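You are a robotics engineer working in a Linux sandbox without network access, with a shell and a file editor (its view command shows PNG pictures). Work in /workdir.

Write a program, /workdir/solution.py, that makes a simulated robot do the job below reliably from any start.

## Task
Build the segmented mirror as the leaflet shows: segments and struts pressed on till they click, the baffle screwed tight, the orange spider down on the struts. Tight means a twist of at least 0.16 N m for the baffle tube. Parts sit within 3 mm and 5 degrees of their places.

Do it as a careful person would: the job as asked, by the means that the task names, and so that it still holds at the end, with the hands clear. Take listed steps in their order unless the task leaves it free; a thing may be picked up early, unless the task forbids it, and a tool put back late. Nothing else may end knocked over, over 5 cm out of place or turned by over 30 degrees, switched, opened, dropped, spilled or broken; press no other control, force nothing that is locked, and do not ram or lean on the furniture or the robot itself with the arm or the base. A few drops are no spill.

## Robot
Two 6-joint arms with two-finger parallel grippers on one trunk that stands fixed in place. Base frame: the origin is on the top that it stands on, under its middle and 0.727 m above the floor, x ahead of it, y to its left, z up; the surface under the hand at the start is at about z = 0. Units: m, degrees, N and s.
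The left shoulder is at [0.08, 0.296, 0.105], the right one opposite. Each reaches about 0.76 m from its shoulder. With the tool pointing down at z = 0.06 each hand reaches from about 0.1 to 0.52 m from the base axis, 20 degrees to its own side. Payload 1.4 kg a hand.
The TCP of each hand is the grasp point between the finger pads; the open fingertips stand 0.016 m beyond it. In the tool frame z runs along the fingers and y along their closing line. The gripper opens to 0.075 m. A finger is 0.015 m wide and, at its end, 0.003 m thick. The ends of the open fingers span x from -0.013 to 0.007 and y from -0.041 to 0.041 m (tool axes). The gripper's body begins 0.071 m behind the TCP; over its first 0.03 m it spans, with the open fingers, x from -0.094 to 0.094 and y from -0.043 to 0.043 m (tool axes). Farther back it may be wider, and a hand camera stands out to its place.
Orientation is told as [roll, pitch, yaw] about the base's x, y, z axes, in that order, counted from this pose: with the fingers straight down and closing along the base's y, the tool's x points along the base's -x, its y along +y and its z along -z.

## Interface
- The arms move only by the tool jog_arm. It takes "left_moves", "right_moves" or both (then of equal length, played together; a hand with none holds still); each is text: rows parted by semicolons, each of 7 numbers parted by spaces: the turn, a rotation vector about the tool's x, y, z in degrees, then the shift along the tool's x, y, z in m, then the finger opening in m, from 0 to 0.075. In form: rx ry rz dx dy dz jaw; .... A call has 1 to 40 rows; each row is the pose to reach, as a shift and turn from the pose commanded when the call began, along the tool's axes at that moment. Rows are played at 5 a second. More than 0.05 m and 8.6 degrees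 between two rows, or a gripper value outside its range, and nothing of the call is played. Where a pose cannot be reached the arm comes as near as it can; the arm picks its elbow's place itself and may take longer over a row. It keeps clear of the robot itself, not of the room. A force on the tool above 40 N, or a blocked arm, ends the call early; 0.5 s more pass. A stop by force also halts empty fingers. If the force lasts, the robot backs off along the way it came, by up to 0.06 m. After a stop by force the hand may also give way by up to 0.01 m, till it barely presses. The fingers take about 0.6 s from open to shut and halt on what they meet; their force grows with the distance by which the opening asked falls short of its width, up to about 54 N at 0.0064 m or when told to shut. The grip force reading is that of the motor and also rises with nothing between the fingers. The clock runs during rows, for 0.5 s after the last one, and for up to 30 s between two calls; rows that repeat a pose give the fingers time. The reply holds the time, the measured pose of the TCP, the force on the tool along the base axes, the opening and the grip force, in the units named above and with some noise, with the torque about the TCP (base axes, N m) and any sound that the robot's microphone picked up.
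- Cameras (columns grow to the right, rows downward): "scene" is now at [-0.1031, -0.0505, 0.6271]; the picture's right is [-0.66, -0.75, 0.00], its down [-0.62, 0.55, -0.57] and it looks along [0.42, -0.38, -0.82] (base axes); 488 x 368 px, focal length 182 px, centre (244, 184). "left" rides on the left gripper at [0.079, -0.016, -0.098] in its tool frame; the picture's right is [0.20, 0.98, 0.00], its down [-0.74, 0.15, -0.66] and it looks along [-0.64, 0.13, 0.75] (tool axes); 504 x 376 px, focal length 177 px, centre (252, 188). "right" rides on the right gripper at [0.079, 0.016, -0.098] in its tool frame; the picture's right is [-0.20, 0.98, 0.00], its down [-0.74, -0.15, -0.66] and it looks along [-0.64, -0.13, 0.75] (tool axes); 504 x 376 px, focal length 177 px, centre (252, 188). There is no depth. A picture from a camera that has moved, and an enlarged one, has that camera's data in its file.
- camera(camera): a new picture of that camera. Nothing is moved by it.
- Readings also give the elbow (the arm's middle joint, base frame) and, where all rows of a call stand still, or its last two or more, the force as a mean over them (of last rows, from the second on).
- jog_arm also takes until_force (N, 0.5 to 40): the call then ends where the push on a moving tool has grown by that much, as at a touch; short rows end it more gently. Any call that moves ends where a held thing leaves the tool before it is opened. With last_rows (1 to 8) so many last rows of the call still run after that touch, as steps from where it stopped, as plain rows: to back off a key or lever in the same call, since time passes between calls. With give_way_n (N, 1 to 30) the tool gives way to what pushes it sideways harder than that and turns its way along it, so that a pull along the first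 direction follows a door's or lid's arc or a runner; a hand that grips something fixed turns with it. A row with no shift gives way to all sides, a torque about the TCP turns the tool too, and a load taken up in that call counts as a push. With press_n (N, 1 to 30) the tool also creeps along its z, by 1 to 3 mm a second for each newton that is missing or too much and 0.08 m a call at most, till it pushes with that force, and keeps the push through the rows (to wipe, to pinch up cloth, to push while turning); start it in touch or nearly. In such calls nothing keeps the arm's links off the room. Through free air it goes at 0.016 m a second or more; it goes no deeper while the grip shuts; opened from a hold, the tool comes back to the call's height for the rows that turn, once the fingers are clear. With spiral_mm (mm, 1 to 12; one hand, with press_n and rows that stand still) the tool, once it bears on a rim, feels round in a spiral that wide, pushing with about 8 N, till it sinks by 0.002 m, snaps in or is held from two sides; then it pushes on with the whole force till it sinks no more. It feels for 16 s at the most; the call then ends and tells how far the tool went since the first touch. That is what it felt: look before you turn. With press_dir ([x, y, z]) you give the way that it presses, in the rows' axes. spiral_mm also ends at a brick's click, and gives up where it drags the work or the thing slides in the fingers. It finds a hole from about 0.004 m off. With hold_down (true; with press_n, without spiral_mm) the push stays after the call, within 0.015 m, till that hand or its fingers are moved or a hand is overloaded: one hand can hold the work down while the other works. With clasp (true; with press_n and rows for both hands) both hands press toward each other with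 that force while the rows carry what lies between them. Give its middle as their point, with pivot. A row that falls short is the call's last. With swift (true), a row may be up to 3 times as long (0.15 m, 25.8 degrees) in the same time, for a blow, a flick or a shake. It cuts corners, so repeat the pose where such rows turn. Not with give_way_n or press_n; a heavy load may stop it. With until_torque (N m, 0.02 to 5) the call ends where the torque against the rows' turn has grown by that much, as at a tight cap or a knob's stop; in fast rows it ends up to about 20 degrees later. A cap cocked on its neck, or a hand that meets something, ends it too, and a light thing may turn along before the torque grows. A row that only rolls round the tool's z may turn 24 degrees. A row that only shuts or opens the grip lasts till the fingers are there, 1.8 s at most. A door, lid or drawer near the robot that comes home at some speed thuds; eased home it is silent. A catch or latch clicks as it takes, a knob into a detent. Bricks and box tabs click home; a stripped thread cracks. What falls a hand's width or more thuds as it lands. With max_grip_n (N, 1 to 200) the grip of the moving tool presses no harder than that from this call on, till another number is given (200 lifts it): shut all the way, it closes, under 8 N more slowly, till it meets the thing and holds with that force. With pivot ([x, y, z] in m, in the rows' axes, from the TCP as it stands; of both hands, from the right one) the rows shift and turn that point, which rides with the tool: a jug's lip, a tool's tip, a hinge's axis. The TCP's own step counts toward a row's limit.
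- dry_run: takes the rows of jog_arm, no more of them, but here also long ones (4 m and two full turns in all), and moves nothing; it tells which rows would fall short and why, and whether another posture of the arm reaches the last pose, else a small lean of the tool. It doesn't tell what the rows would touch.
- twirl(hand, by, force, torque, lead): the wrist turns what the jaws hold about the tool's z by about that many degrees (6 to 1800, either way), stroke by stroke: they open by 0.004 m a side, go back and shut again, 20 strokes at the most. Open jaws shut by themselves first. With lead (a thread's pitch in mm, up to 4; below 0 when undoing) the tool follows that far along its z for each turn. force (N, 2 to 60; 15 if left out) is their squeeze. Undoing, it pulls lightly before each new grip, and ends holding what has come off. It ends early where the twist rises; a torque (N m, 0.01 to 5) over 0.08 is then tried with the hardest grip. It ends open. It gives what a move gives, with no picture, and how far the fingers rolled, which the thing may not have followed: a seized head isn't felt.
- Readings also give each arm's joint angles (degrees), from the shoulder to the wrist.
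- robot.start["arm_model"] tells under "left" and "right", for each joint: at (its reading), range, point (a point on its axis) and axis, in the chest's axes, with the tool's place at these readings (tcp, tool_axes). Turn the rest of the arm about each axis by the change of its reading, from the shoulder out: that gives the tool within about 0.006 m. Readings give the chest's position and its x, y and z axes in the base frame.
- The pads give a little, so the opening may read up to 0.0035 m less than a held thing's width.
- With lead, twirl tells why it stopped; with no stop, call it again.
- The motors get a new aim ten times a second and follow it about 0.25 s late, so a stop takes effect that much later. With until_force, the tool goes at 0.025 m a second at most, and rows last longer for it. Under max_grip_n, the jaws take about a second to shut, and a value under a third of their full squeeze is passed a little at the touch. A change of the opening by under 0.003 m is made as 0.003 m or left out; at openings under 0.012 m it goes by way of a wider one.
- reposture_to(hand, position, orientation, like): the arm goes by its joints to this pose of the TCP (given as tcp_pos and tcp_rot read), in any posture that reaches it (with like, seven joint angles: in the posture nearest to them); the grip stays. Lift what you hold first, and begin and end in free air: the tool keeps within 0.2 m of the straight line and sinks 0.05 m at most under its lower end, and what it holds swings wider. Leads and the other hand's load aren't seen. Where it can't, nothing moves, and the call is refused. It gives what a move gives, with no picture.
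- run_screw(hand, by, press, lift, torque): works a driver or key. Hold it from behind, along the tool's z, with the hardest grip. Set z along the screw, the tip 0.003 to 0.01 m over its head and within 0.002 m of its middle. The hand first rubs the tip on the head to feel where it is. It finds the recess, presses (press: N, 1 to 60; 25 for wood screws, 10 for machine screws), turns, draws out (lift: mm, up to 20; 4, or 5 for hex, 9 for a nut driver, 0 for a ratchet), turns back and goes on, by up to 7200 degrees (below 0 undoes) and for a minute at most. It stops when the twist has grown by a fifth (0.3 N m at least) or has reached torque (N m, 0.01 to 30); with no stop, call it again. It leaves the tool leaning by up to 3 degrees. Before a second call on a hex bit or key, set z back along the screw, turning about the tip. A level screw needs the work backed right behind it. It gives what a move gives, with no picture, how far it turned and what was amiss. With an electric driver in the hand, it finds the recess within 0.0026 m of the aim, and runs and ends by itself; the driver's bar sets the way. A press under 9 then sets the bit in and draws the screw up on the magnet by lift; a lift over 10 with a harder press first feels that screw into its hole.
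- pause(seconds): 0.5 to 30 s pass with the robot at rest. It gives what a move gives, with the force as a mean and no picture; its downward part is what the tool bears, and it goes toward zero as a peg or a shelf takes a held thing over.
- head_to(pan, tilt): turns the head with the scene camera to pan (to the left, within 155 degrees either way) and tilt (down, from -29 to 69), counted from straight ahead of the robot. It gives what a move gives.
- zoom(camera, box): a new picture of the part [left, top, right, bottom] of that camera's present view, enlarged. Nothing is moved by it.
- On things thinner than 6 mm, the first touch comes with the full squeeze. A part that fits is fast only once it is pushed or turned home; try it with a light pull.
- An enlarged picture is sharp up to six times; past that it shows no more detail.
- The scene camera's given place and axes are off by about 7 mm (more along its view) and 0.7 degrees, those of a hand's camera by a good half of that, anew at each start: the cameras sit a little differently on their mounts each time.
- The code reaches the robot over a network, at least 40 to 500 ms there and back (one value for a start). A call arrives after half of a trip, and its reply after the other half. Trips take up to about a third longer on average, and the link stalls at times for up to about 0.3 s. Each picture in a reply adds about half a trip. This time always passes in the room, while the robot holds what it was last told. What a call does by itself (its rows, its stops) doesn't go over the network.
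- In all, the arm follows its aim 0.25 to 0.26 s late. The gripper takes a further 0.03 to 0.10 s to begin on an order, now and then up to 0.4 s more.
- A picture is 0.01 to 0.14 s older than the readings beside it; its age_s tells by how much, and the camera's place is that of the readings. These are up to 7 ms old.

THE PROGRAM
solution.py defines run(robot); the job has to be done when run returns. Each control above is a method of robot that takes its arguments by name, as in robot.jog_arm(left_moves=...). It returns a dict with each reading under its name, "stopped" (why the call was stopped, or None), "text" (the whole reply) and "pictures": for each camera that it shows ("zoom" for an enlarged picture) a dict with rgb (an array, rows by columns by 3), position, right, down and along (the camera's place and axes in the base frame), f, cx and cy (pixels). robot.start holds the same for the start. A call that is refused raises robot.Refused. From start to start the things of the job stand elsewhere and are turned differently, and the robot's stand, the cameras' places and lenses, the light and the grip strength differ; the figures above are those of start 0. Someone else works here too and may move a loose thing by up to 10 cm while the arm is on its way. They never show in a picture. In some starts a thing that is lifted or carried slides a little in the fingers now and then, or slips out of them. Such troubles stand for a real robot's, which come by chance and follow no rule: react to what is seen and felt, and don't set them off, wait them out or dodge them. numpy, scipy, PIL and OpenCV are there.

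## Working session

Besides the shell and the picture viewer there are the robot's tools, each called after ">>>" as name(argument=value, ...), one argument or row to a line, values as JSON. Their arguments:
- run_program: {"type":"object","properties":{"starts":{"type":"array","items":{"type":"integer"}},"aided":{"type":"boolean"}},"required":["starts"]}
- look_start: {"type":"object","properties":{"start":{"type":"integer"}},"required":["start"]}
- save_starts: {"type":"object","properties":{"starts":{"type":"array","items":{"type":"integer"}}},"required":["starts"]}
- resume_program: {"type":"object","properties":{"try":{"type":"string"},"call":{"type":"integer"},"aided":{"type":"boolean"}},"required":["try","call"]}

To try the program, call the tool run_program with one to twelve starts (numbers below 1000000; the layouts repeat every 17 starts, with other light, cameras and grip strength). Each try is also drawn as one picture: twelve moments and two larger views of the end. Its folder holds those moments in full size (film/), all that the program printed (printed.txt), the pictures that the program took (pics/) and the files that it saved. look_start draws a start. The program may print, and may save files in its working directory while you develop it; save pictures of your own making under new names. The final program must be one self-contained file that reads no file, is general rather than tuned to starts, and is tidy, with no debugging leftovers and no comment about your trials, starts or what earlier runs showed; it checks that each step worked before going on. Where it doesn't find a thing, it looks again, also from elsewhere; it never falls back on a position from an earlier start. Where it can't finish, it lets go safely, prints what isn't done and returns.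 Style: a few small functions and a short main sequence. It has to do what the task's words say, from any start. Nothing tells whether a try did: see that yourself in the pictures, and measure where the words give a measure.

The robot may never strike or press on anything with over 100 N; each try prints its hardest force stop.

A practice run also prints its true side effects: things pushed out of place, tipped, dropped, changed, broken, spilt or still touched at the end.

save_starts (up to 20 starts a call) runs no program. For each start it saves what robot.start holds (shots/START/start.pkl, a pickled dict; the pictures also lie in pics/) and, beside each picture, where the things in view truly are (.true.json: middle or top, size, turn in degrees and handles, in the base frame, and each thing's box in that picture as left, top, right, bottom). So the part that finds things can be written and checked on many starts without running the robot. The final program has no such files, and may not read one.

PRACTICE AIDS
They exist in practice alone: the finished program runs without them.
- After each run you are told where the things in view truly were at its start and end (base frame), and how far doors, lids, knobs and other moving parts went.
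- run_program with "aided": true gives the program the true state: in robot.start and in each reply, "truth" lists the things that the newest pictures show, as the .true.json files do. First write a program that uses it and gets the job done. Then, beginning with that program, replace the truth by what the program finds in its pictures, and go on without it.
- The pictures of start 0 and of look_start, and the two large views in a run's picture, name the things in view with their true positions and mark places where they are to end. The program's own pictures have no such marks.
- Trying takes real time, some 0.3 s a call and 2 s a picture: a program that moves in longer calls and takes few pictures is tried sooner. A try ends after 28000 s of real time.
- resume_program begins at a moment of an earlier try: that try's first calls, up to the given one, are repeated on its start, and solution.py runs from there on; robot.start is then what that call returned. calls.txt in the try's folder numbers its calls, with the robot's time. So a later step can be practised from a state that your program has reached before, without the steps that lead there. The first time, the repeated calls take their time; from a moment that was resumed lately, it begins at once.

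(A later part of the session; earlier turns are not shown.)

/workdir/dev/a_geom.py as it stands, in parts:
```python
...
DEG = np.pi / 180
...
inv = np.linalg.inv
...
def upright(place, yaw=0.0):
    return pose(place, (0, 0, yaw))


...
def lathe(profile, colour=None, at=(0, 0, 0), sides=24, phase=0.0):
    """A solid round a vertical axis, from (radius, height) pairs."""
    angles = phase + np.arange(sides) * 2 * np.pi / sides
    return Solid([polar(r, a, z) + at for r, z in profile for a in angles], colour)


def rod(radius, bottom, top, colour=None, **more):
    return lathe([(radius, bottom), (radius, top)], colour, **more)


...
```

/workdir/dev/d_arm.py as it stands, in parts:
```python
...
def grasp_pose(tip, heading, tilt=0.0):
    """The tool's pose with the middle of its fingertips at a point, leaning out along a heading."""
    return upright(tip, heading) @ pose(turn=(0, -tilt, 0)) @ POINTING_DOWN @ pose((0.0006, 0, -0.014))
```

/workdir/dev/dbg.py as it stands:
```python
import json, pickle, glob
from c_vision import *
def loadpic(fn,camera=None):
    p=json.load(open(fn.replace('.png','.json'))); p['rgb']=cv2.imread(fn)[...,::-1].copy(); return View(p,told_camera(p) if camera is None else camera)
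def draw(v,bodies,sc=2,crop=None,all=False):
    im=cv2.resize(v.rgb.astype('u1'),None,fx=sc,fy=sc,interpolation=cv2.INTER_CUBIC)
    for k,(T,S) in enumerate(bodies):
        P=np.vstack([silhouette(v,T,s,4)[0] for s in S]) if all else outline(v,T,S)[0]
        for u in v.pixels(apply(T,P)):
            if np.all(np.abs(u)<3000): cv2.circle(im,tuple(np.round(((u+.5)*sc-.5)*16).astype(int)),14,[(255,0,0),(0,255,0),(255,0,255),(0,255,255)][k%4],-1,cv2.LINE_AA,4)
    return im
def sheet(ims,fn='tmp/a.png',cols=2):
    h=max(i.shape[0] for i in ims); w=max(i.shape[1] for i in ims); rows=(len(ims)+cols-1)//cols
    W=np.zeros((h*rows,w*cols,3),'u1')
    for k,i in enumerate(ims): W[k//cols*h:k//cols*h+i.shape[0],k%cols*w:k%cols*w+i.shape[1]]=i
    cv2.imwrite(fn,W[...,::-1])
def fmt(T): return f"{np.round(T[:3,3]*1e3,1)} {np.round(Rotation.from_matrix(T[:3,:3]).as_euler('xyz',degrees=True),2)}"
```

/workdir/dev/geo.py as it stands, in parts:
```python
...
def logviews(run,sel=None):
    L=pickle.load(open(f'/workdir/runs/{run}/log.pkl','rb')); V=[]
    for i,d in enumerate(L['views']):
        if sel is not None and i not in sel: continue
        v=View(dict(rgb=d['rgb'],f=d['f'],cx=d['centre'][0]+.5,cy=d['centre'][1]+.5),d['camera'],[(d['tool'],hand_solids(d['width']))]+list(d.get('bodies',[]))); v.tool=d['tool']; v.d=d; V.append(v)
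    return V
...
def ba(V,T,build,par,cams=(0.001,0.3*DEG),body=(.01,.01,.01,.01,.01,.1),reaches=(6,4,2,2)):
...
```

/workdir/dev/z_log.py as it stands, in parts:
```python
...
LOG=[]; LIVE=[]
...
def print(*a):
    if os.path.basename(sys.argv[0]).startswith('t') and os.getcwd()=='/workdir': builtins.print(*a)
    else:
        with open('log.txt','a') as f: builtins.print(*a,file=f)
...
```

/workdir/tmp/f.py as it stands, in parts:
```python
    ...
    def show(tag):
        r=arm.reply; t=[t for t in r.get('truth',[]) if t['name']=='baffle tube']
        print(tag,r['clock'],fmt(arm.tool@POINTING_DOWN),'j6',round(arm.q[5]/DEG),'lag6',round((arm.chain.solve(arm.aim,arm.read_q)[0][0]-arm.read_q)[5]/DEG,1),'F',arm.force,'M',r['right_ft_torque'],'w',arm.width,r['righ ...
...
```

```bash
cd /workdir; cut -c1-170 runs/017_start1/log.txt | awk '/checkpoint 7/{f=1} f||/stroke|proof/' | head -120; cat runs/017_start1/printed.txt | head
```

```text
      stroke 215 True [-0.12, 0.27, 0.04] [3.8 0.7 0.3] [-0.5  0.1 49.2] [179.79   0.89  55.  ]
      stroke 429 True [0.02, -0.17, 0.08] [ 3.8 -0.4  0.4] [-0.5 -0.3 49.7] [-179.93    0.83   55.71]
      stroke 643 True [-0.08, 0.13, 0.06] [ 5.2  0.  -0.6] [-0.4  0.2 49.1] [179.88   0.52  55.42]
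      stroke 857 True [-0.05, 0.02, 0.1] [4.4 0.5 0.3] [-0.2 -0.3 49. ] [-179.82    0.81   55.41]
      stroke 1023 False [-0.15, -0.01, -0.16] [-4.2 -0.7  0.5] [ 0.6 -3.1 49.2] [-180.      1.51  104.13]
      proof [-0.17, 0.24, 0.36]
== checkpoint 7 call 448 clock 629.1
  choose strut [ 453.5 -328.2    6.8] [  0.14  -0.16 135.55] tilt 20 score 1.6
    locate [-3.6  1.1 -2.6] [0.28 0.22 0.46] 0.79 68 0.8
    locate [ 0.2 -0.8 -0.2] [ 0.26  0.22 -0.59] 0.8 74 0.63
    held [-0.1 -0.9  1.4] [-0.72  0.37 -0.14] 0.74 87
    sight: part [-0.   0.  -0.1] [ 0.16 -0.1   0.02] 0.67 64 plate [ 0.5 -1.1  0.1] [ 0.15 -0.03  0.1 ] 0.63 175
      rel [ 2.   1.1 43.6] [ 0.39 -0.38  0.29]
    sight: part [-0.1  0.  -0.1] [0.04 0.   0.02] 0.67 64 plate [ 0.5 -1.2  0. ] [0.07 0.01 0.06] 0.63 172
      rel [-1.8 -2.4 31.5] [-0.48  0.2   0.  ]
    sight: part [-0.1  0.  -0.1] [ 0.14 -0.1   0.03] 0.74 73 plate [ 0.9 -1.   0.5] [ 0.   -0.01 -0.05] 0.57 164
      rel [-0.4 -0.6 20.9] [ 0.04 -0.09  0.32]
      lower [-0.3 -1.6 20.5] lag 2.2 [4.4 1.8 1.6]
      lower [-1.5 -0.5 18.5] lag 2.2 [4.2 1.4 1.6]
      lower [-0.3 -0.1 16.7] lag 2.4 [2.6 0.6 1.5]
      lower [ 1.5 -0.1 15. ] lag 2.6 [3.2 2.2 2.1]
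      lower [ 1.4  1.4 12.9] lag 2.5 [3.6 1.4 2.4]
      lower [ 1.6  0.7 11.1] lag 2.7 [5.  3.4 1.5]
      lower [1.3 0.8 8.6] lag 2.1 [5.3 3.  1.7]
      lower [1.9 0.2 7.5] lag 2.9 [5.5 2.7 1.5]
      lower [1.6 0.3 5.7] lag 3.1 [5.4 3.5 1.8]
      lower [1.6 0.7 2.9] lag 2.2 [6.8 3.4 2. ]
      lower [1.5 0.8 1.6] lag 2.9 [4.1 2.2 0.3]
      lower [1.6 0.3 0.3] lag 3.5 [4.9 2.2 4.7]
      lower [1.2 1.  0.1] lag 5.2 [4.1 2.7 5.3]
      press [ 1.2  0.8 -0.4] [3.9 2.  8.7] []
      press [ 1.2  0.7 -0.7] [ 2.5  2.5 11.5] []
      press [ 1.1  1.2 -1.1] [ 2.1  0.9 12.9] []
   . 685.4 tool [ 409.7 -123.2  114.2] [ -0.16 -21.93  30.63] F [ 2.4  0.6 15.7] w 0.0106 60.2 ['heard: snap']
      press [ 1.2  0.9 -2.2] [ 2.4  0.6 15.7] ['snap']
== checkpoint 8 call 504 clock 690.5
  choose strut [ 489.2 -363.2    6.7] [  0.14  -0.16 135.55] tilt 20 score 1.6
    locate [-3.2  2.3 -2.9] [0.13 0.05 0.69] 0.74 63 0.73
    locate [-7.1 -3.7  3. ] [ 0.03 -0.    0.03] 0.61 57 0.59
    held [6.  3.  3.5] [-0.43 -0.15 -0.41] 0.59 78
    sight: part [-0.1 -0.1 -0.2] [ 0.05 -0.19  0.01] 0.42 46 plate [ 1.1 -0.   0.6] [ 0.04 -0.    0.06] 0.85 503
      rel [ 4.   0.4 44.4] [-0.25 -1.01  0.8 ]
    sight: part [-0.1  0.1  0. ] [ 0.09 -0.16  0.02] 0.5 55 plate [0.7 0.  0.7] [ 0.07 -0.05  0.01] 0.85 503
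      rel [-1.1 -0.1 29.6] [ 0.08 -0.14 -0.08]
    sight: part [-0.4  0.8 -0. ] [0.81 0.11 0.02] 0.58 63 plate [-0.9 -0.3 -0.8] [ 0.21  0.21 -0.07] 0.83 499
      rel [-5.3 -1.7 22.7] [ 0.46  0.96 -0.17]
      lower [ 4.3  1.9 22.3] lag 1.9 [ 1.7  1.3 19.8]
      lower [ 3.3  1.9 20.7] lag 2.2 [ 2.3 -0.9 18.3]
      lower [ 2.4  1.3 19.3] lag 2.8 [ 1.3 -1.9 20.9]
      lower [ 1.7  0.9 18.2] lag 3.6 [ 1.5 -2.  23.4]
      lower [ 6.   3.6 17.6] lag 4.8 [ 1.3 -0.1 24. ]
      lower [10.7  6.7 16.9] lag 5.7 [ 3.1 -0.9 22.4]
    sight: part [-0.3  1.1  0.1] [0.48 0.18 0.02] 0.47 40 plate [ 0.8 -0.3  0.6] [ 0.13 -0.   -0.06] 0.83 508
      rel [-19.4  -9.   44.1] [-2.02  6.11  0.59]
    sight: part [-0.4  0.7 -0.4] [0.99 0.4  0.02] 0.42 45 plate [ 0.7 -0.1  0.4] [ 0.15 -0.01 -0.03] 0.82 486
      rel [-1.3  0.6 29.7] [ 0.95  0.29 -0.14]
    sight: part [-0.1  0.2  0. ] [ 0.17 -0.02  0.01] 0.46 47 plate [ 0.1 -0.6  0.5] [ 0.14  0.02 -0.13] 0.84 484
      rel [-0.7 -0.8 21.2] [ 0.08  0.   -0.26]
      lower [-1.8 -1.8 18.9] lag -0.1 [1.9 2.3 2.6]
      lower [-1.7 -0.6 17.5] lag 0.5 [2.1 0.4 1.8]
      lower [-0.8 -0.6 15.8] lag 0.8 [0.6 0.6 1.9]
      lower [ 0.1  0.2 13.5] lag 0.5 [-0.8  0.6  2.4]
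      lower [ 0.5 -0.2 10.9] lag -0.1 [0. 1. 3.]
      lower [-0.4  0.1  8.7] lag -0.3 [0.3 0.5 1.6]
      lower [-0.5 -0.3  6.8] lag -0.2 [1.4 1.  2.2]
      lower [-0.1  0.2  5.3] lag 0.3 [1.  0.5 2.6]
      lower [ 0.4 -0.4  3.7] lag 0.7 [0.4 1.2 1. ]
      lower [0.4 0.5 1.3] lag 0.3 [-0.6 -0.8  1.9]
      lower [-0.1 -0.1 -1.6] lag -0.6 [1.5 1.3 1.2]
      lower [-0.1  0.7 -3.1] lag -0.1 [ 0.5 -0.1  1.5]
      press [ 0.5  0.2 -4.8] [-0.2  0.7  0.9] []
      press [ 0.6  0.2 -6.5] [0.7 0.1 1.5] []
      press [-0.1 -0.2 -8.9] [0.2 0.3 1.5] []
      press [ -0.1   0.5 -10.7] [-0.5 -0.6  1.5] []
      press [ -0.3   0.3 -12.6] [0.1 0.7 1.4] []
      press [ -0.3  -0.5 -14. ] [0.3 1.4 1.3] []
      press [ -1.4   0.  -15.8] [-0.6  0.1  1.6] []
      press [ -1.6   0.1 -18.6] [0.5 1.9 2.4] []
    sight: part [ 0.  -0.   0.1] [ 0.   -0.05  0.  ] 0.5 51 plate [ 0.3 -0.3  0.4] [ 0.19  0.03 -0.14] 0.83 479
      rel [ 0.2  2.4 25.8] [ 0.27 -1.05  0.6 ]
    sight: part [ 0.1  0.1 -0.3] [-0.01  0.18  0.01] 0.53 53 plate [0.8 0.3 0.5] [ 0.11 -0.    0.05] 0.83 487
      rel [-0.9 -0.  29.9] [ 0.01  0.44 -0.19]
    sight: part [ 0.3  0.3 -0.7] [-0.19  0.85  0.  ] 0.53 53 plate [ 0.4 -0.1  0.6] [ 0.14 -0.03 -0.08] 0.83 469
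      rel [-0.7 -0.6 20.3] [-0.42  0.85 -0.14]
      lower [-0.4 -0.4 18.7] lag 0.7 [2.5 2.2 1.9]
      lower [-0.9 -0.2 16.6] lag 0.6 [2.1 2.1 2.4]
      lower [ 0.1  0.7 15.3] lag 1.3 [-0.6 -0.6  0.8]
      lower [-1.2 -0.5 13.3] lag 1.3 [2.2 1.8 2. ]
      lower [ 0.9 -0.2 11.8] lag 1.8 [-1.1  1.   1.7]
      lower [-0.4 -0.   8.7] lag 0.7 [1.9 1.4 1.9]
      lower [-0.5 -0.2  6.2] lag 0.2 [1.5 1.5 1.8]
      lower [-0.9 -0.3  4.3] lag 0.3 [2.4 1.9 1.2]
      lower [-0.6  0.5  2.7] lag 0.7 [1.3 0.3 1.5]
      lower [0.  0.1 1. ] lag 1.0 [1.  1.3 0.9]
      lower [ 0.6  0.9 -1.1] lag 0.9 [2.  1.2 2.1]
      lower [ 0.7  0.1 -3.1] lag 0.9 [0.1 1.1 1. ]
      press [ 0.5  0.4 -5.3] [1.7 0.4 1.2] []
      press [ 0.3 -0.  -6.6] [0.3 1.7 1.1] []
      press [ 1.  -0.3 -8.5] [-0.2  1.   2.1] []
      press [  0.1  -0.2 -10.9] [1.  0.4 1.2] []
      press [  0.2  -0.3 -13.4] [0.2 0.5 0.7] []
      press [ -0.3  -0.3 -14.2] [-0.6  1.   2.4] []
      press [ -0.8  -0.2 -16.1] [-0.4 -0.1  1.5] []
      press [ -1.3  -0.2 -19.3] [-0.6  0.7  2.1] []
the strut does not go on; trying again
    sight: part [ 0.1 -0.1 -0.1] [-0.04  0.01  0.01] 0.56 53 plate [0.7 0.  0.4] [ 0.12  0.02 -0.03] 0.79 483
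      rel [-0.3 -0.2 44.4] [-0.44 -0.33  0.38]
    sight: part [0.1 0.1 0.1] [ 0.   -0.01  0.01] 0.53 52 plate [ 0.6 -0.4  0.9] [ 0.11 -0.01 -0.07] 0.81 478
      rel [-0.2 -0.8 29.5] [-0.03  0.18  0.11]
    sight: part [-0.   0.2 -0. ] [0.11 0.06 0.01] 0.54 55 plate [ 0.4 -0.4  0.5] [ 0.18  0.02 -0.11] 0.84 481
      rel [-0.7  0.  21. ] [-0.01  0.09 -0.02]
      lower [ 0.5  0.5 20.3] lag 1.2 [ 1.1 -0.2  2.6]
      lower [-0.6 -0.6 17.4] lag 0.3 [3.3 2.3 2.6]
      lower [ 0.7 -0.1 15.7] lag 0.6 [0.9 1.  1. ]
      lower [ 0.5  0.9 14.2] lag 1.1 [0.6 0.  1.9]
      lower [ 0.7  0.  11.3] lag 0.2 [1.3 1.2 3. ]
      lower [0.2 0.1 9.3] lag 0.2 [1.1 1.  1.1]
      lower [-0.5  0.3  8. ] lag 0.9 [2.8 1.5 0.9]
      lower [-0.1 -0.1  6. ] lag 0.9 [2.  1.7 2.3]
      lower [-0.8 -0.1  3.8] lag 0.7 [3.7 1.1 2.7]
```

```bash
cd /workdir; cat > tmp/show.py <<'E'
import sys; sys.path.insert(0,'/workdir/dev')
from dbg import *
# usage: show.py run cols scale idx...
L=pickle.load(open(f'/workdir/runs/{sys.argv[1]}/log.pkl','rb'))
if len(sys.argv)==2:
    for i,v in enumerate(L['views']): print(i,v['clock'],round(v['f']),v['width'],fmt(v['tool']))
else:
    sc=float(sys.argv[3]); sheet([cv2.resize(L['views'][int(i)]['rgb'],None,fx=sc,fy=sc,interpolation=cv2.INTER_AREA if sc<1 else cv2.INTER_CUBIC) for i in sys.argv[4:]],'/workdir/tmp/a.png',int(sys.argv[2]))
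E
python3 tmp/show.py 017_start1 | sed -n 10,28p; python3 tmp/show.py 017_start1 3 1 9 10 11 12 13 17 18 19 20 21 22 24
```

```text
9 632.8 396 0.026 [ 420.1 -326.7  170.2] [-179.95   19.05 -179.47]
10 637.2 329 0.026 [ 435.7 -331.8  128.3] [-179.97   19.95 -178.76]
11 648.4 333 0.0106 [ 452.  -330.8  131.4] [ 179.66   19.84 -179.86]
12 651.9 177 0.0106 [ 410.3 -123.2  159.6] [ 179.86   18.98 -149.42]
13 651.9 282 0.0106 [ 410.3 -123.2  159.6] [ 179.86   18.98 -149.42]
14 662.9 177 0.0106 [ 413.5 -121.8  147.4] [ 179.7    20.02 -149.82]
15 662.9 281 0.0106 [ 413.5 -121.8  147.4] [ 179.7    20.02 -149.82]
16 669.5 177 0.0106 [ 412.1 -122.3  137.4] [ 179.91   19.65 -149.57]
17 669.5 292 0.0106 [ 412.1 -122.3  137.5] [ 179.92   19.65 -149.57]
18 693.8 411 0.0255 [ 456.9 -353.7  171.9] [179.77  19.38 166.12]
19 700.7 339 0.0255 [ 470.9 -362.6  128.8] [179.97  20.21 166.32]
20 707.5 333 0.0106 [ 495.4 -366.7  133.4] [179.96  19.54 166.96]
21 711.7 177 0.0106 [ 264.3 -159.9  157.3] [ 179.74   19.1  -148.19]
22 711.7 270 0.0106 [ 264.3 -159.9  157.3] [ 179.74   19.1  -148.19]
23 716.3 177 0.0106 [ 267.5 -159.4  142.6] [-179.53   19.9  -148.91]
24 716.3 271 0.0106 [ 267.5 -159.4  142.6] [-179.52   19.89 -148.9 ]
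25 727.5 177 0.0106 [ 269.6 -158.7  134.7] [-179.46   20.68 -149.07]
26 727.5 271 0.0106 [ 269.6 -158.7  134.7] [-179.46   20.68 -149.07]
27 736.5 177 0.0106 [ 277.1 -153.5  156.8] [-179.43   26.69 -148.13]
```

View /workdir/tmp/a.png

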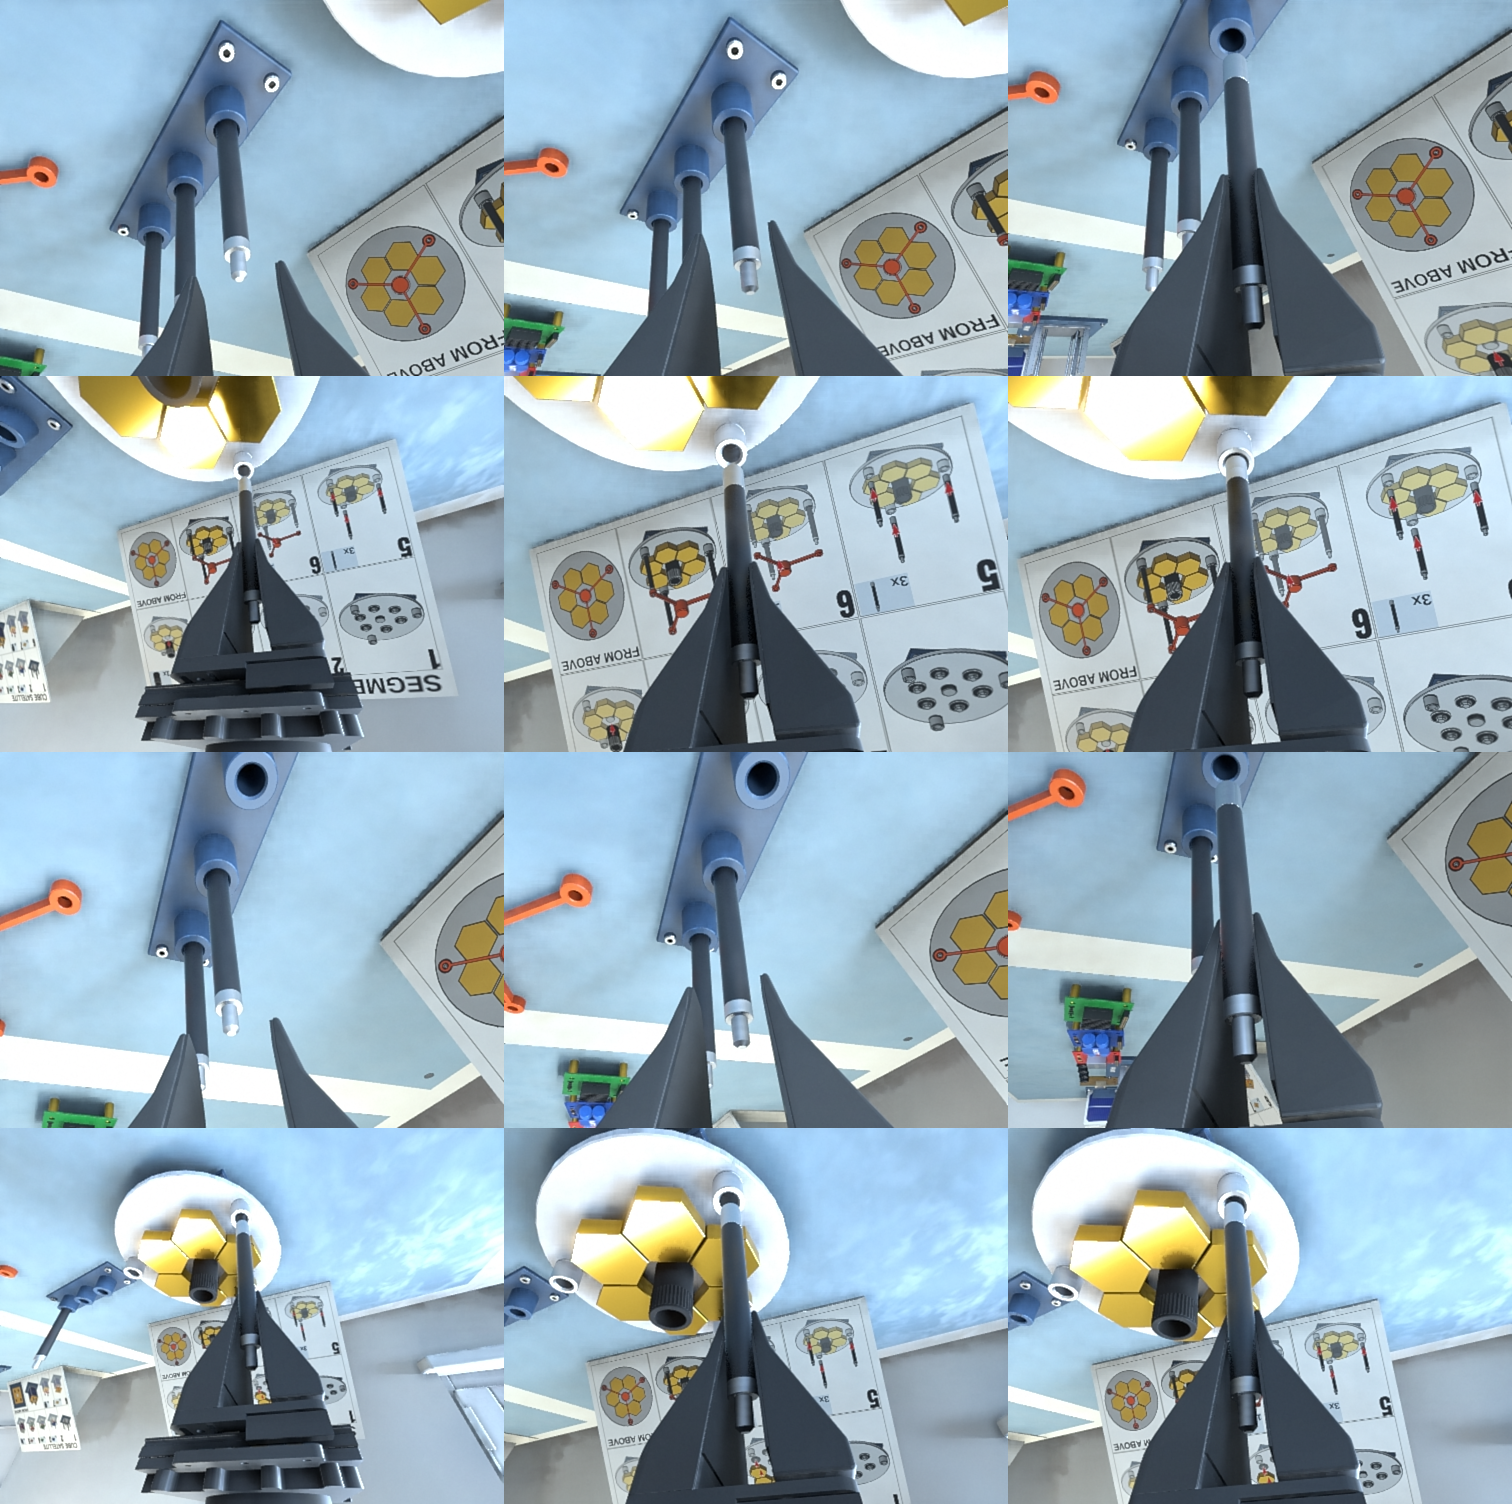

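```bash
cd /workdir; cat dev/geo.py; cat >> dev/z_log.py <<'E'

FITS=[]; _fit=fit
def fit(views,guess,solids,spread,reach=0.004):
    r=_fit(views,guess,solids,spread,reach)
    idx=[i for v in views for i in range(max(0,len(LIVE)-8),len(LIVE)) if LIVE[i].rgb is v.rgb]
    if idx: FITS.append(dict(views=idx,guess=guess,pose=r.pose,share=r.share,count=r.count,solids=[(s.corners,s.colour) for s in solids] if len(solids)<12 else len(solids),spread=spread))
    return r
def save(**k): pickle.dump(dict(views=LOG,fits=FITS,**k),open('log.pkl','wb'))
E
```

```text
from dbg import *
from d_arm import *
def logviews(run,sel=None):
    L=pickle.load(open(f'/workdir/runs/{run}/log.pkl','rb')); V=[]
    for i,d in enumerate(L['views']):
        if sel is not None and i not in sel: continue
        v=View(dict(rgb=d['rgb'],f=d['f'],cx=d['centre'][0]+.5,cy=d['centre'][1]+.5),d['camera'],[(d['tool'],hand_solids(d['width']))]+list(d.get('bodies',[]))); v.tool=d['tool']; v.d=d; V.append(v)
    return V
def hulldist(flat,P):
    h=flat[cv2.convexHull(flat.astype('f4'),returnPoints=False)[:,0]]; s=np.roll(h,-1,0)-h; n=s[:,::-1]*(1,-1)/(norm(s,axis=1)[:,None]+1e-9); k=norm(s,axis=1)>1e-3
    return (P@n[k].T-(n[k]*h[k]).sum(1)).max(1)
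def ba(V,T,build,par,cams=(0.001,0.3*DEG),body=(.01,.01,.01,.01,.01,.1),reaches=(6,4,2,2)):
    names=list(par); p0=np.array([par[n][0] for n in names],float); sp=np.array([par[n][1] for n in names],float); n=len(names)
    C0=[v.camera.copy() for v in V]; x=np.zeros(n+6+6*len(V)); body=np.array(body)
    def un(x):
        S=build(**dict(zip(names,(p0+sp*x[:n])*1e-3))); b=x[n:n+6]*body
        return S,T@pose(b[:3],b[3:]),[c@pose(y[:3]*cams[0],y[3:]*cams[1]) for c,y in zip(C0,x[n+6:].reshape(-1,6))]
    for reach in reaches:
        S,B,C=un(x); obs=[]
        for i,v in enumerate(V):
            v.camera=C[i]; keep=v.bodies
            for j,s in enumerate(S):
                if not s.colour: continue
                v.bodies=keep+[(B,S[:j]+S[j+1:])]
                p,o,c=outline(v,B,[s],3); u=v.pixels(apply(B,p))
                if len(u):
                    g,f=edges(v,u,o,c,reach)
                    if f.any(): obs.append((i,j,(u+g[:,None]*o)[f]))
            v.bodies=keep
        def res(x):
            S,B,C=un(x)
            for v,c in zip(V,C): v.camera=c
            return np.concatenate([hulldist(V[i].pixels(apply(B,S[j].corners)),P) for i,j,P in obs])
        for it in range(3):
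            r=res(x); J=np.array([(res(x+0.01*e)-r)/0.01 for e in np.eye(len(x))]).T
            w=1/(1+(r/(reach/3))**2)**2/0.8**2; A=J.T*w@J+np.eye(len(x)); x=x-np.linalg.solve(A,J.T*w@r+x)
    r=res(x); sd=np.sqrt(np.diag(inv(A)))
    print('n',len(r),'med',np.median(abs(r)).round(2),{k:f'{a:.2f}±{b:.2f}' for k,a,b in zip(names,p0+sp*x[:n],sp*sd[:n])})
    S,B,C=un(x); print(fmt(B),'cam moves',np.abs(x[n+6:]).reshape(-1,6).max(1).round(1))
    return S,B
```

```bash
cd /workdir; cat > tmp/t.py <<'E'
import sys; sys.path.insert(0,'/workdir/dev')
from geo import *
def stick(r=.0059,c=.108,s=.114,pr=.003,pt=.125,f=.014,fr=.0059,tr=.002,fc=.002,fb=.004):
    return [lathe([(fb,0),(fr,fc),(fr,f)],"white"),rod(r,f,c,"dark"),rod(r,c,s,"white"),lathe([(pr,s),(pr,pt),(tr,.128)],"white",sides=12)]
V=logviews('017_start1',[9,10])
def rack(cr,ch,**k): return stick(**k)[1:]+[rod(cr,0,ch,"blue")]
T=upright((0.4557,-0.3317,0.004))
T=pinpoint=fit(V,T,rack(.0119,.024),(.005,.005,.002,.005,.005,.01),0.006).pose; print(fmt(T))
S,B=ba(V,T,rack,dict(r=(5.9,.3),c=(108,2),s=(114,1),pr=(3,.3),pt=(125,1),tr=(2,1),cr=(11.9,.3),ch=(24,.2)),cams=(0.0005,0.1*DEG),body=(.01,.01,.003,.01,.01,.01))
ims=[draw(v,[(B,S)],2)[:,250:750] for v in V]
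V2=logviews('017_start1',[11,13])
tool=grasp_pose((0,0,0.07+0.002),0,20*DEG)
for v in V2:
    T=v.tool@inv(tool); T=fit([v],T,stick(),(.004,.004,.003,.03,.03,.01),0.004).pose
    S,B=ba([v],T,stick,dict(r=(5.9,.1),c=(108,.5),s=(114,.3),pr=(3,.3),pt=(125,1),tr=(2,1),f=(18,5),fr=(5.9,.3),fc=(2,1),fb=(4,1)),cams=(0.0001,0.01*DEG),body=(.003,.003,.003,.02,.02,.01),reaches=(8,6,4,2,2))
    print(fmt(inv(v.tool@inv(tool))@B))
    ims.append(draw(v,[(B,S)],2)[:,250:750])
sheet(ims,cols=4)
E
python3 tmp/t.py
```

```text
[ 453.1 -330.8    5.2] [-0.19  0.09  0.  ]
n 295 med 0.16 {'r': '5.76±0.06', 'c': '108.14±0.39', 's': '114.75±0.40', 'pr': '2.61±0.14', 'pt': '124.96±0.88', 'tr': '1.46±0.41', 'cr': '11.92±0.09', 'ch': '24.07±0.19'}
[ 453.  -330.9    5.1] [-0.44  0.35 -0.01] cam moves [0.4 0.4]
n 148 med 0.14 {'r': '5.81±0.07', 'c': '108.29±0.34', 's': '113.99±0.27', 'pr': '2.23±0.09', 'pt': '124.92±0.90', 'tr': '1.81±0.31', 'f': '17.89±0.83', 'fr': '5.95±0.23', 'fc': '0.98±0.90', 'fb': '4.00±1.00'}
[ 453.8 -329.6   46.4] [0.66 1.1  0.28] cam moves [0.]
[-3.2  0.8 -0.1] [0.34 0.94 0.02]
n 117 med 0.19 {'r': '5.81±0.08', 'c': '108.13±0.48', 's': '114.00±0.30', 'pr': '2.27±0.10', 'pt': '125.01±0.96', 'tr': '1.90±0.89', 'f': '15.29±1.23', 'fr': '6.19±0.17', 'fc': '1.56±0.94', 'fb': '4.00±1.00'}
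[ 412.7 -121.2   73.4] [ 0.6   2.22 30.65] cam moves [0.]
[-0.6  0.3 -1.1] [0.46 1.21 0.03]
```

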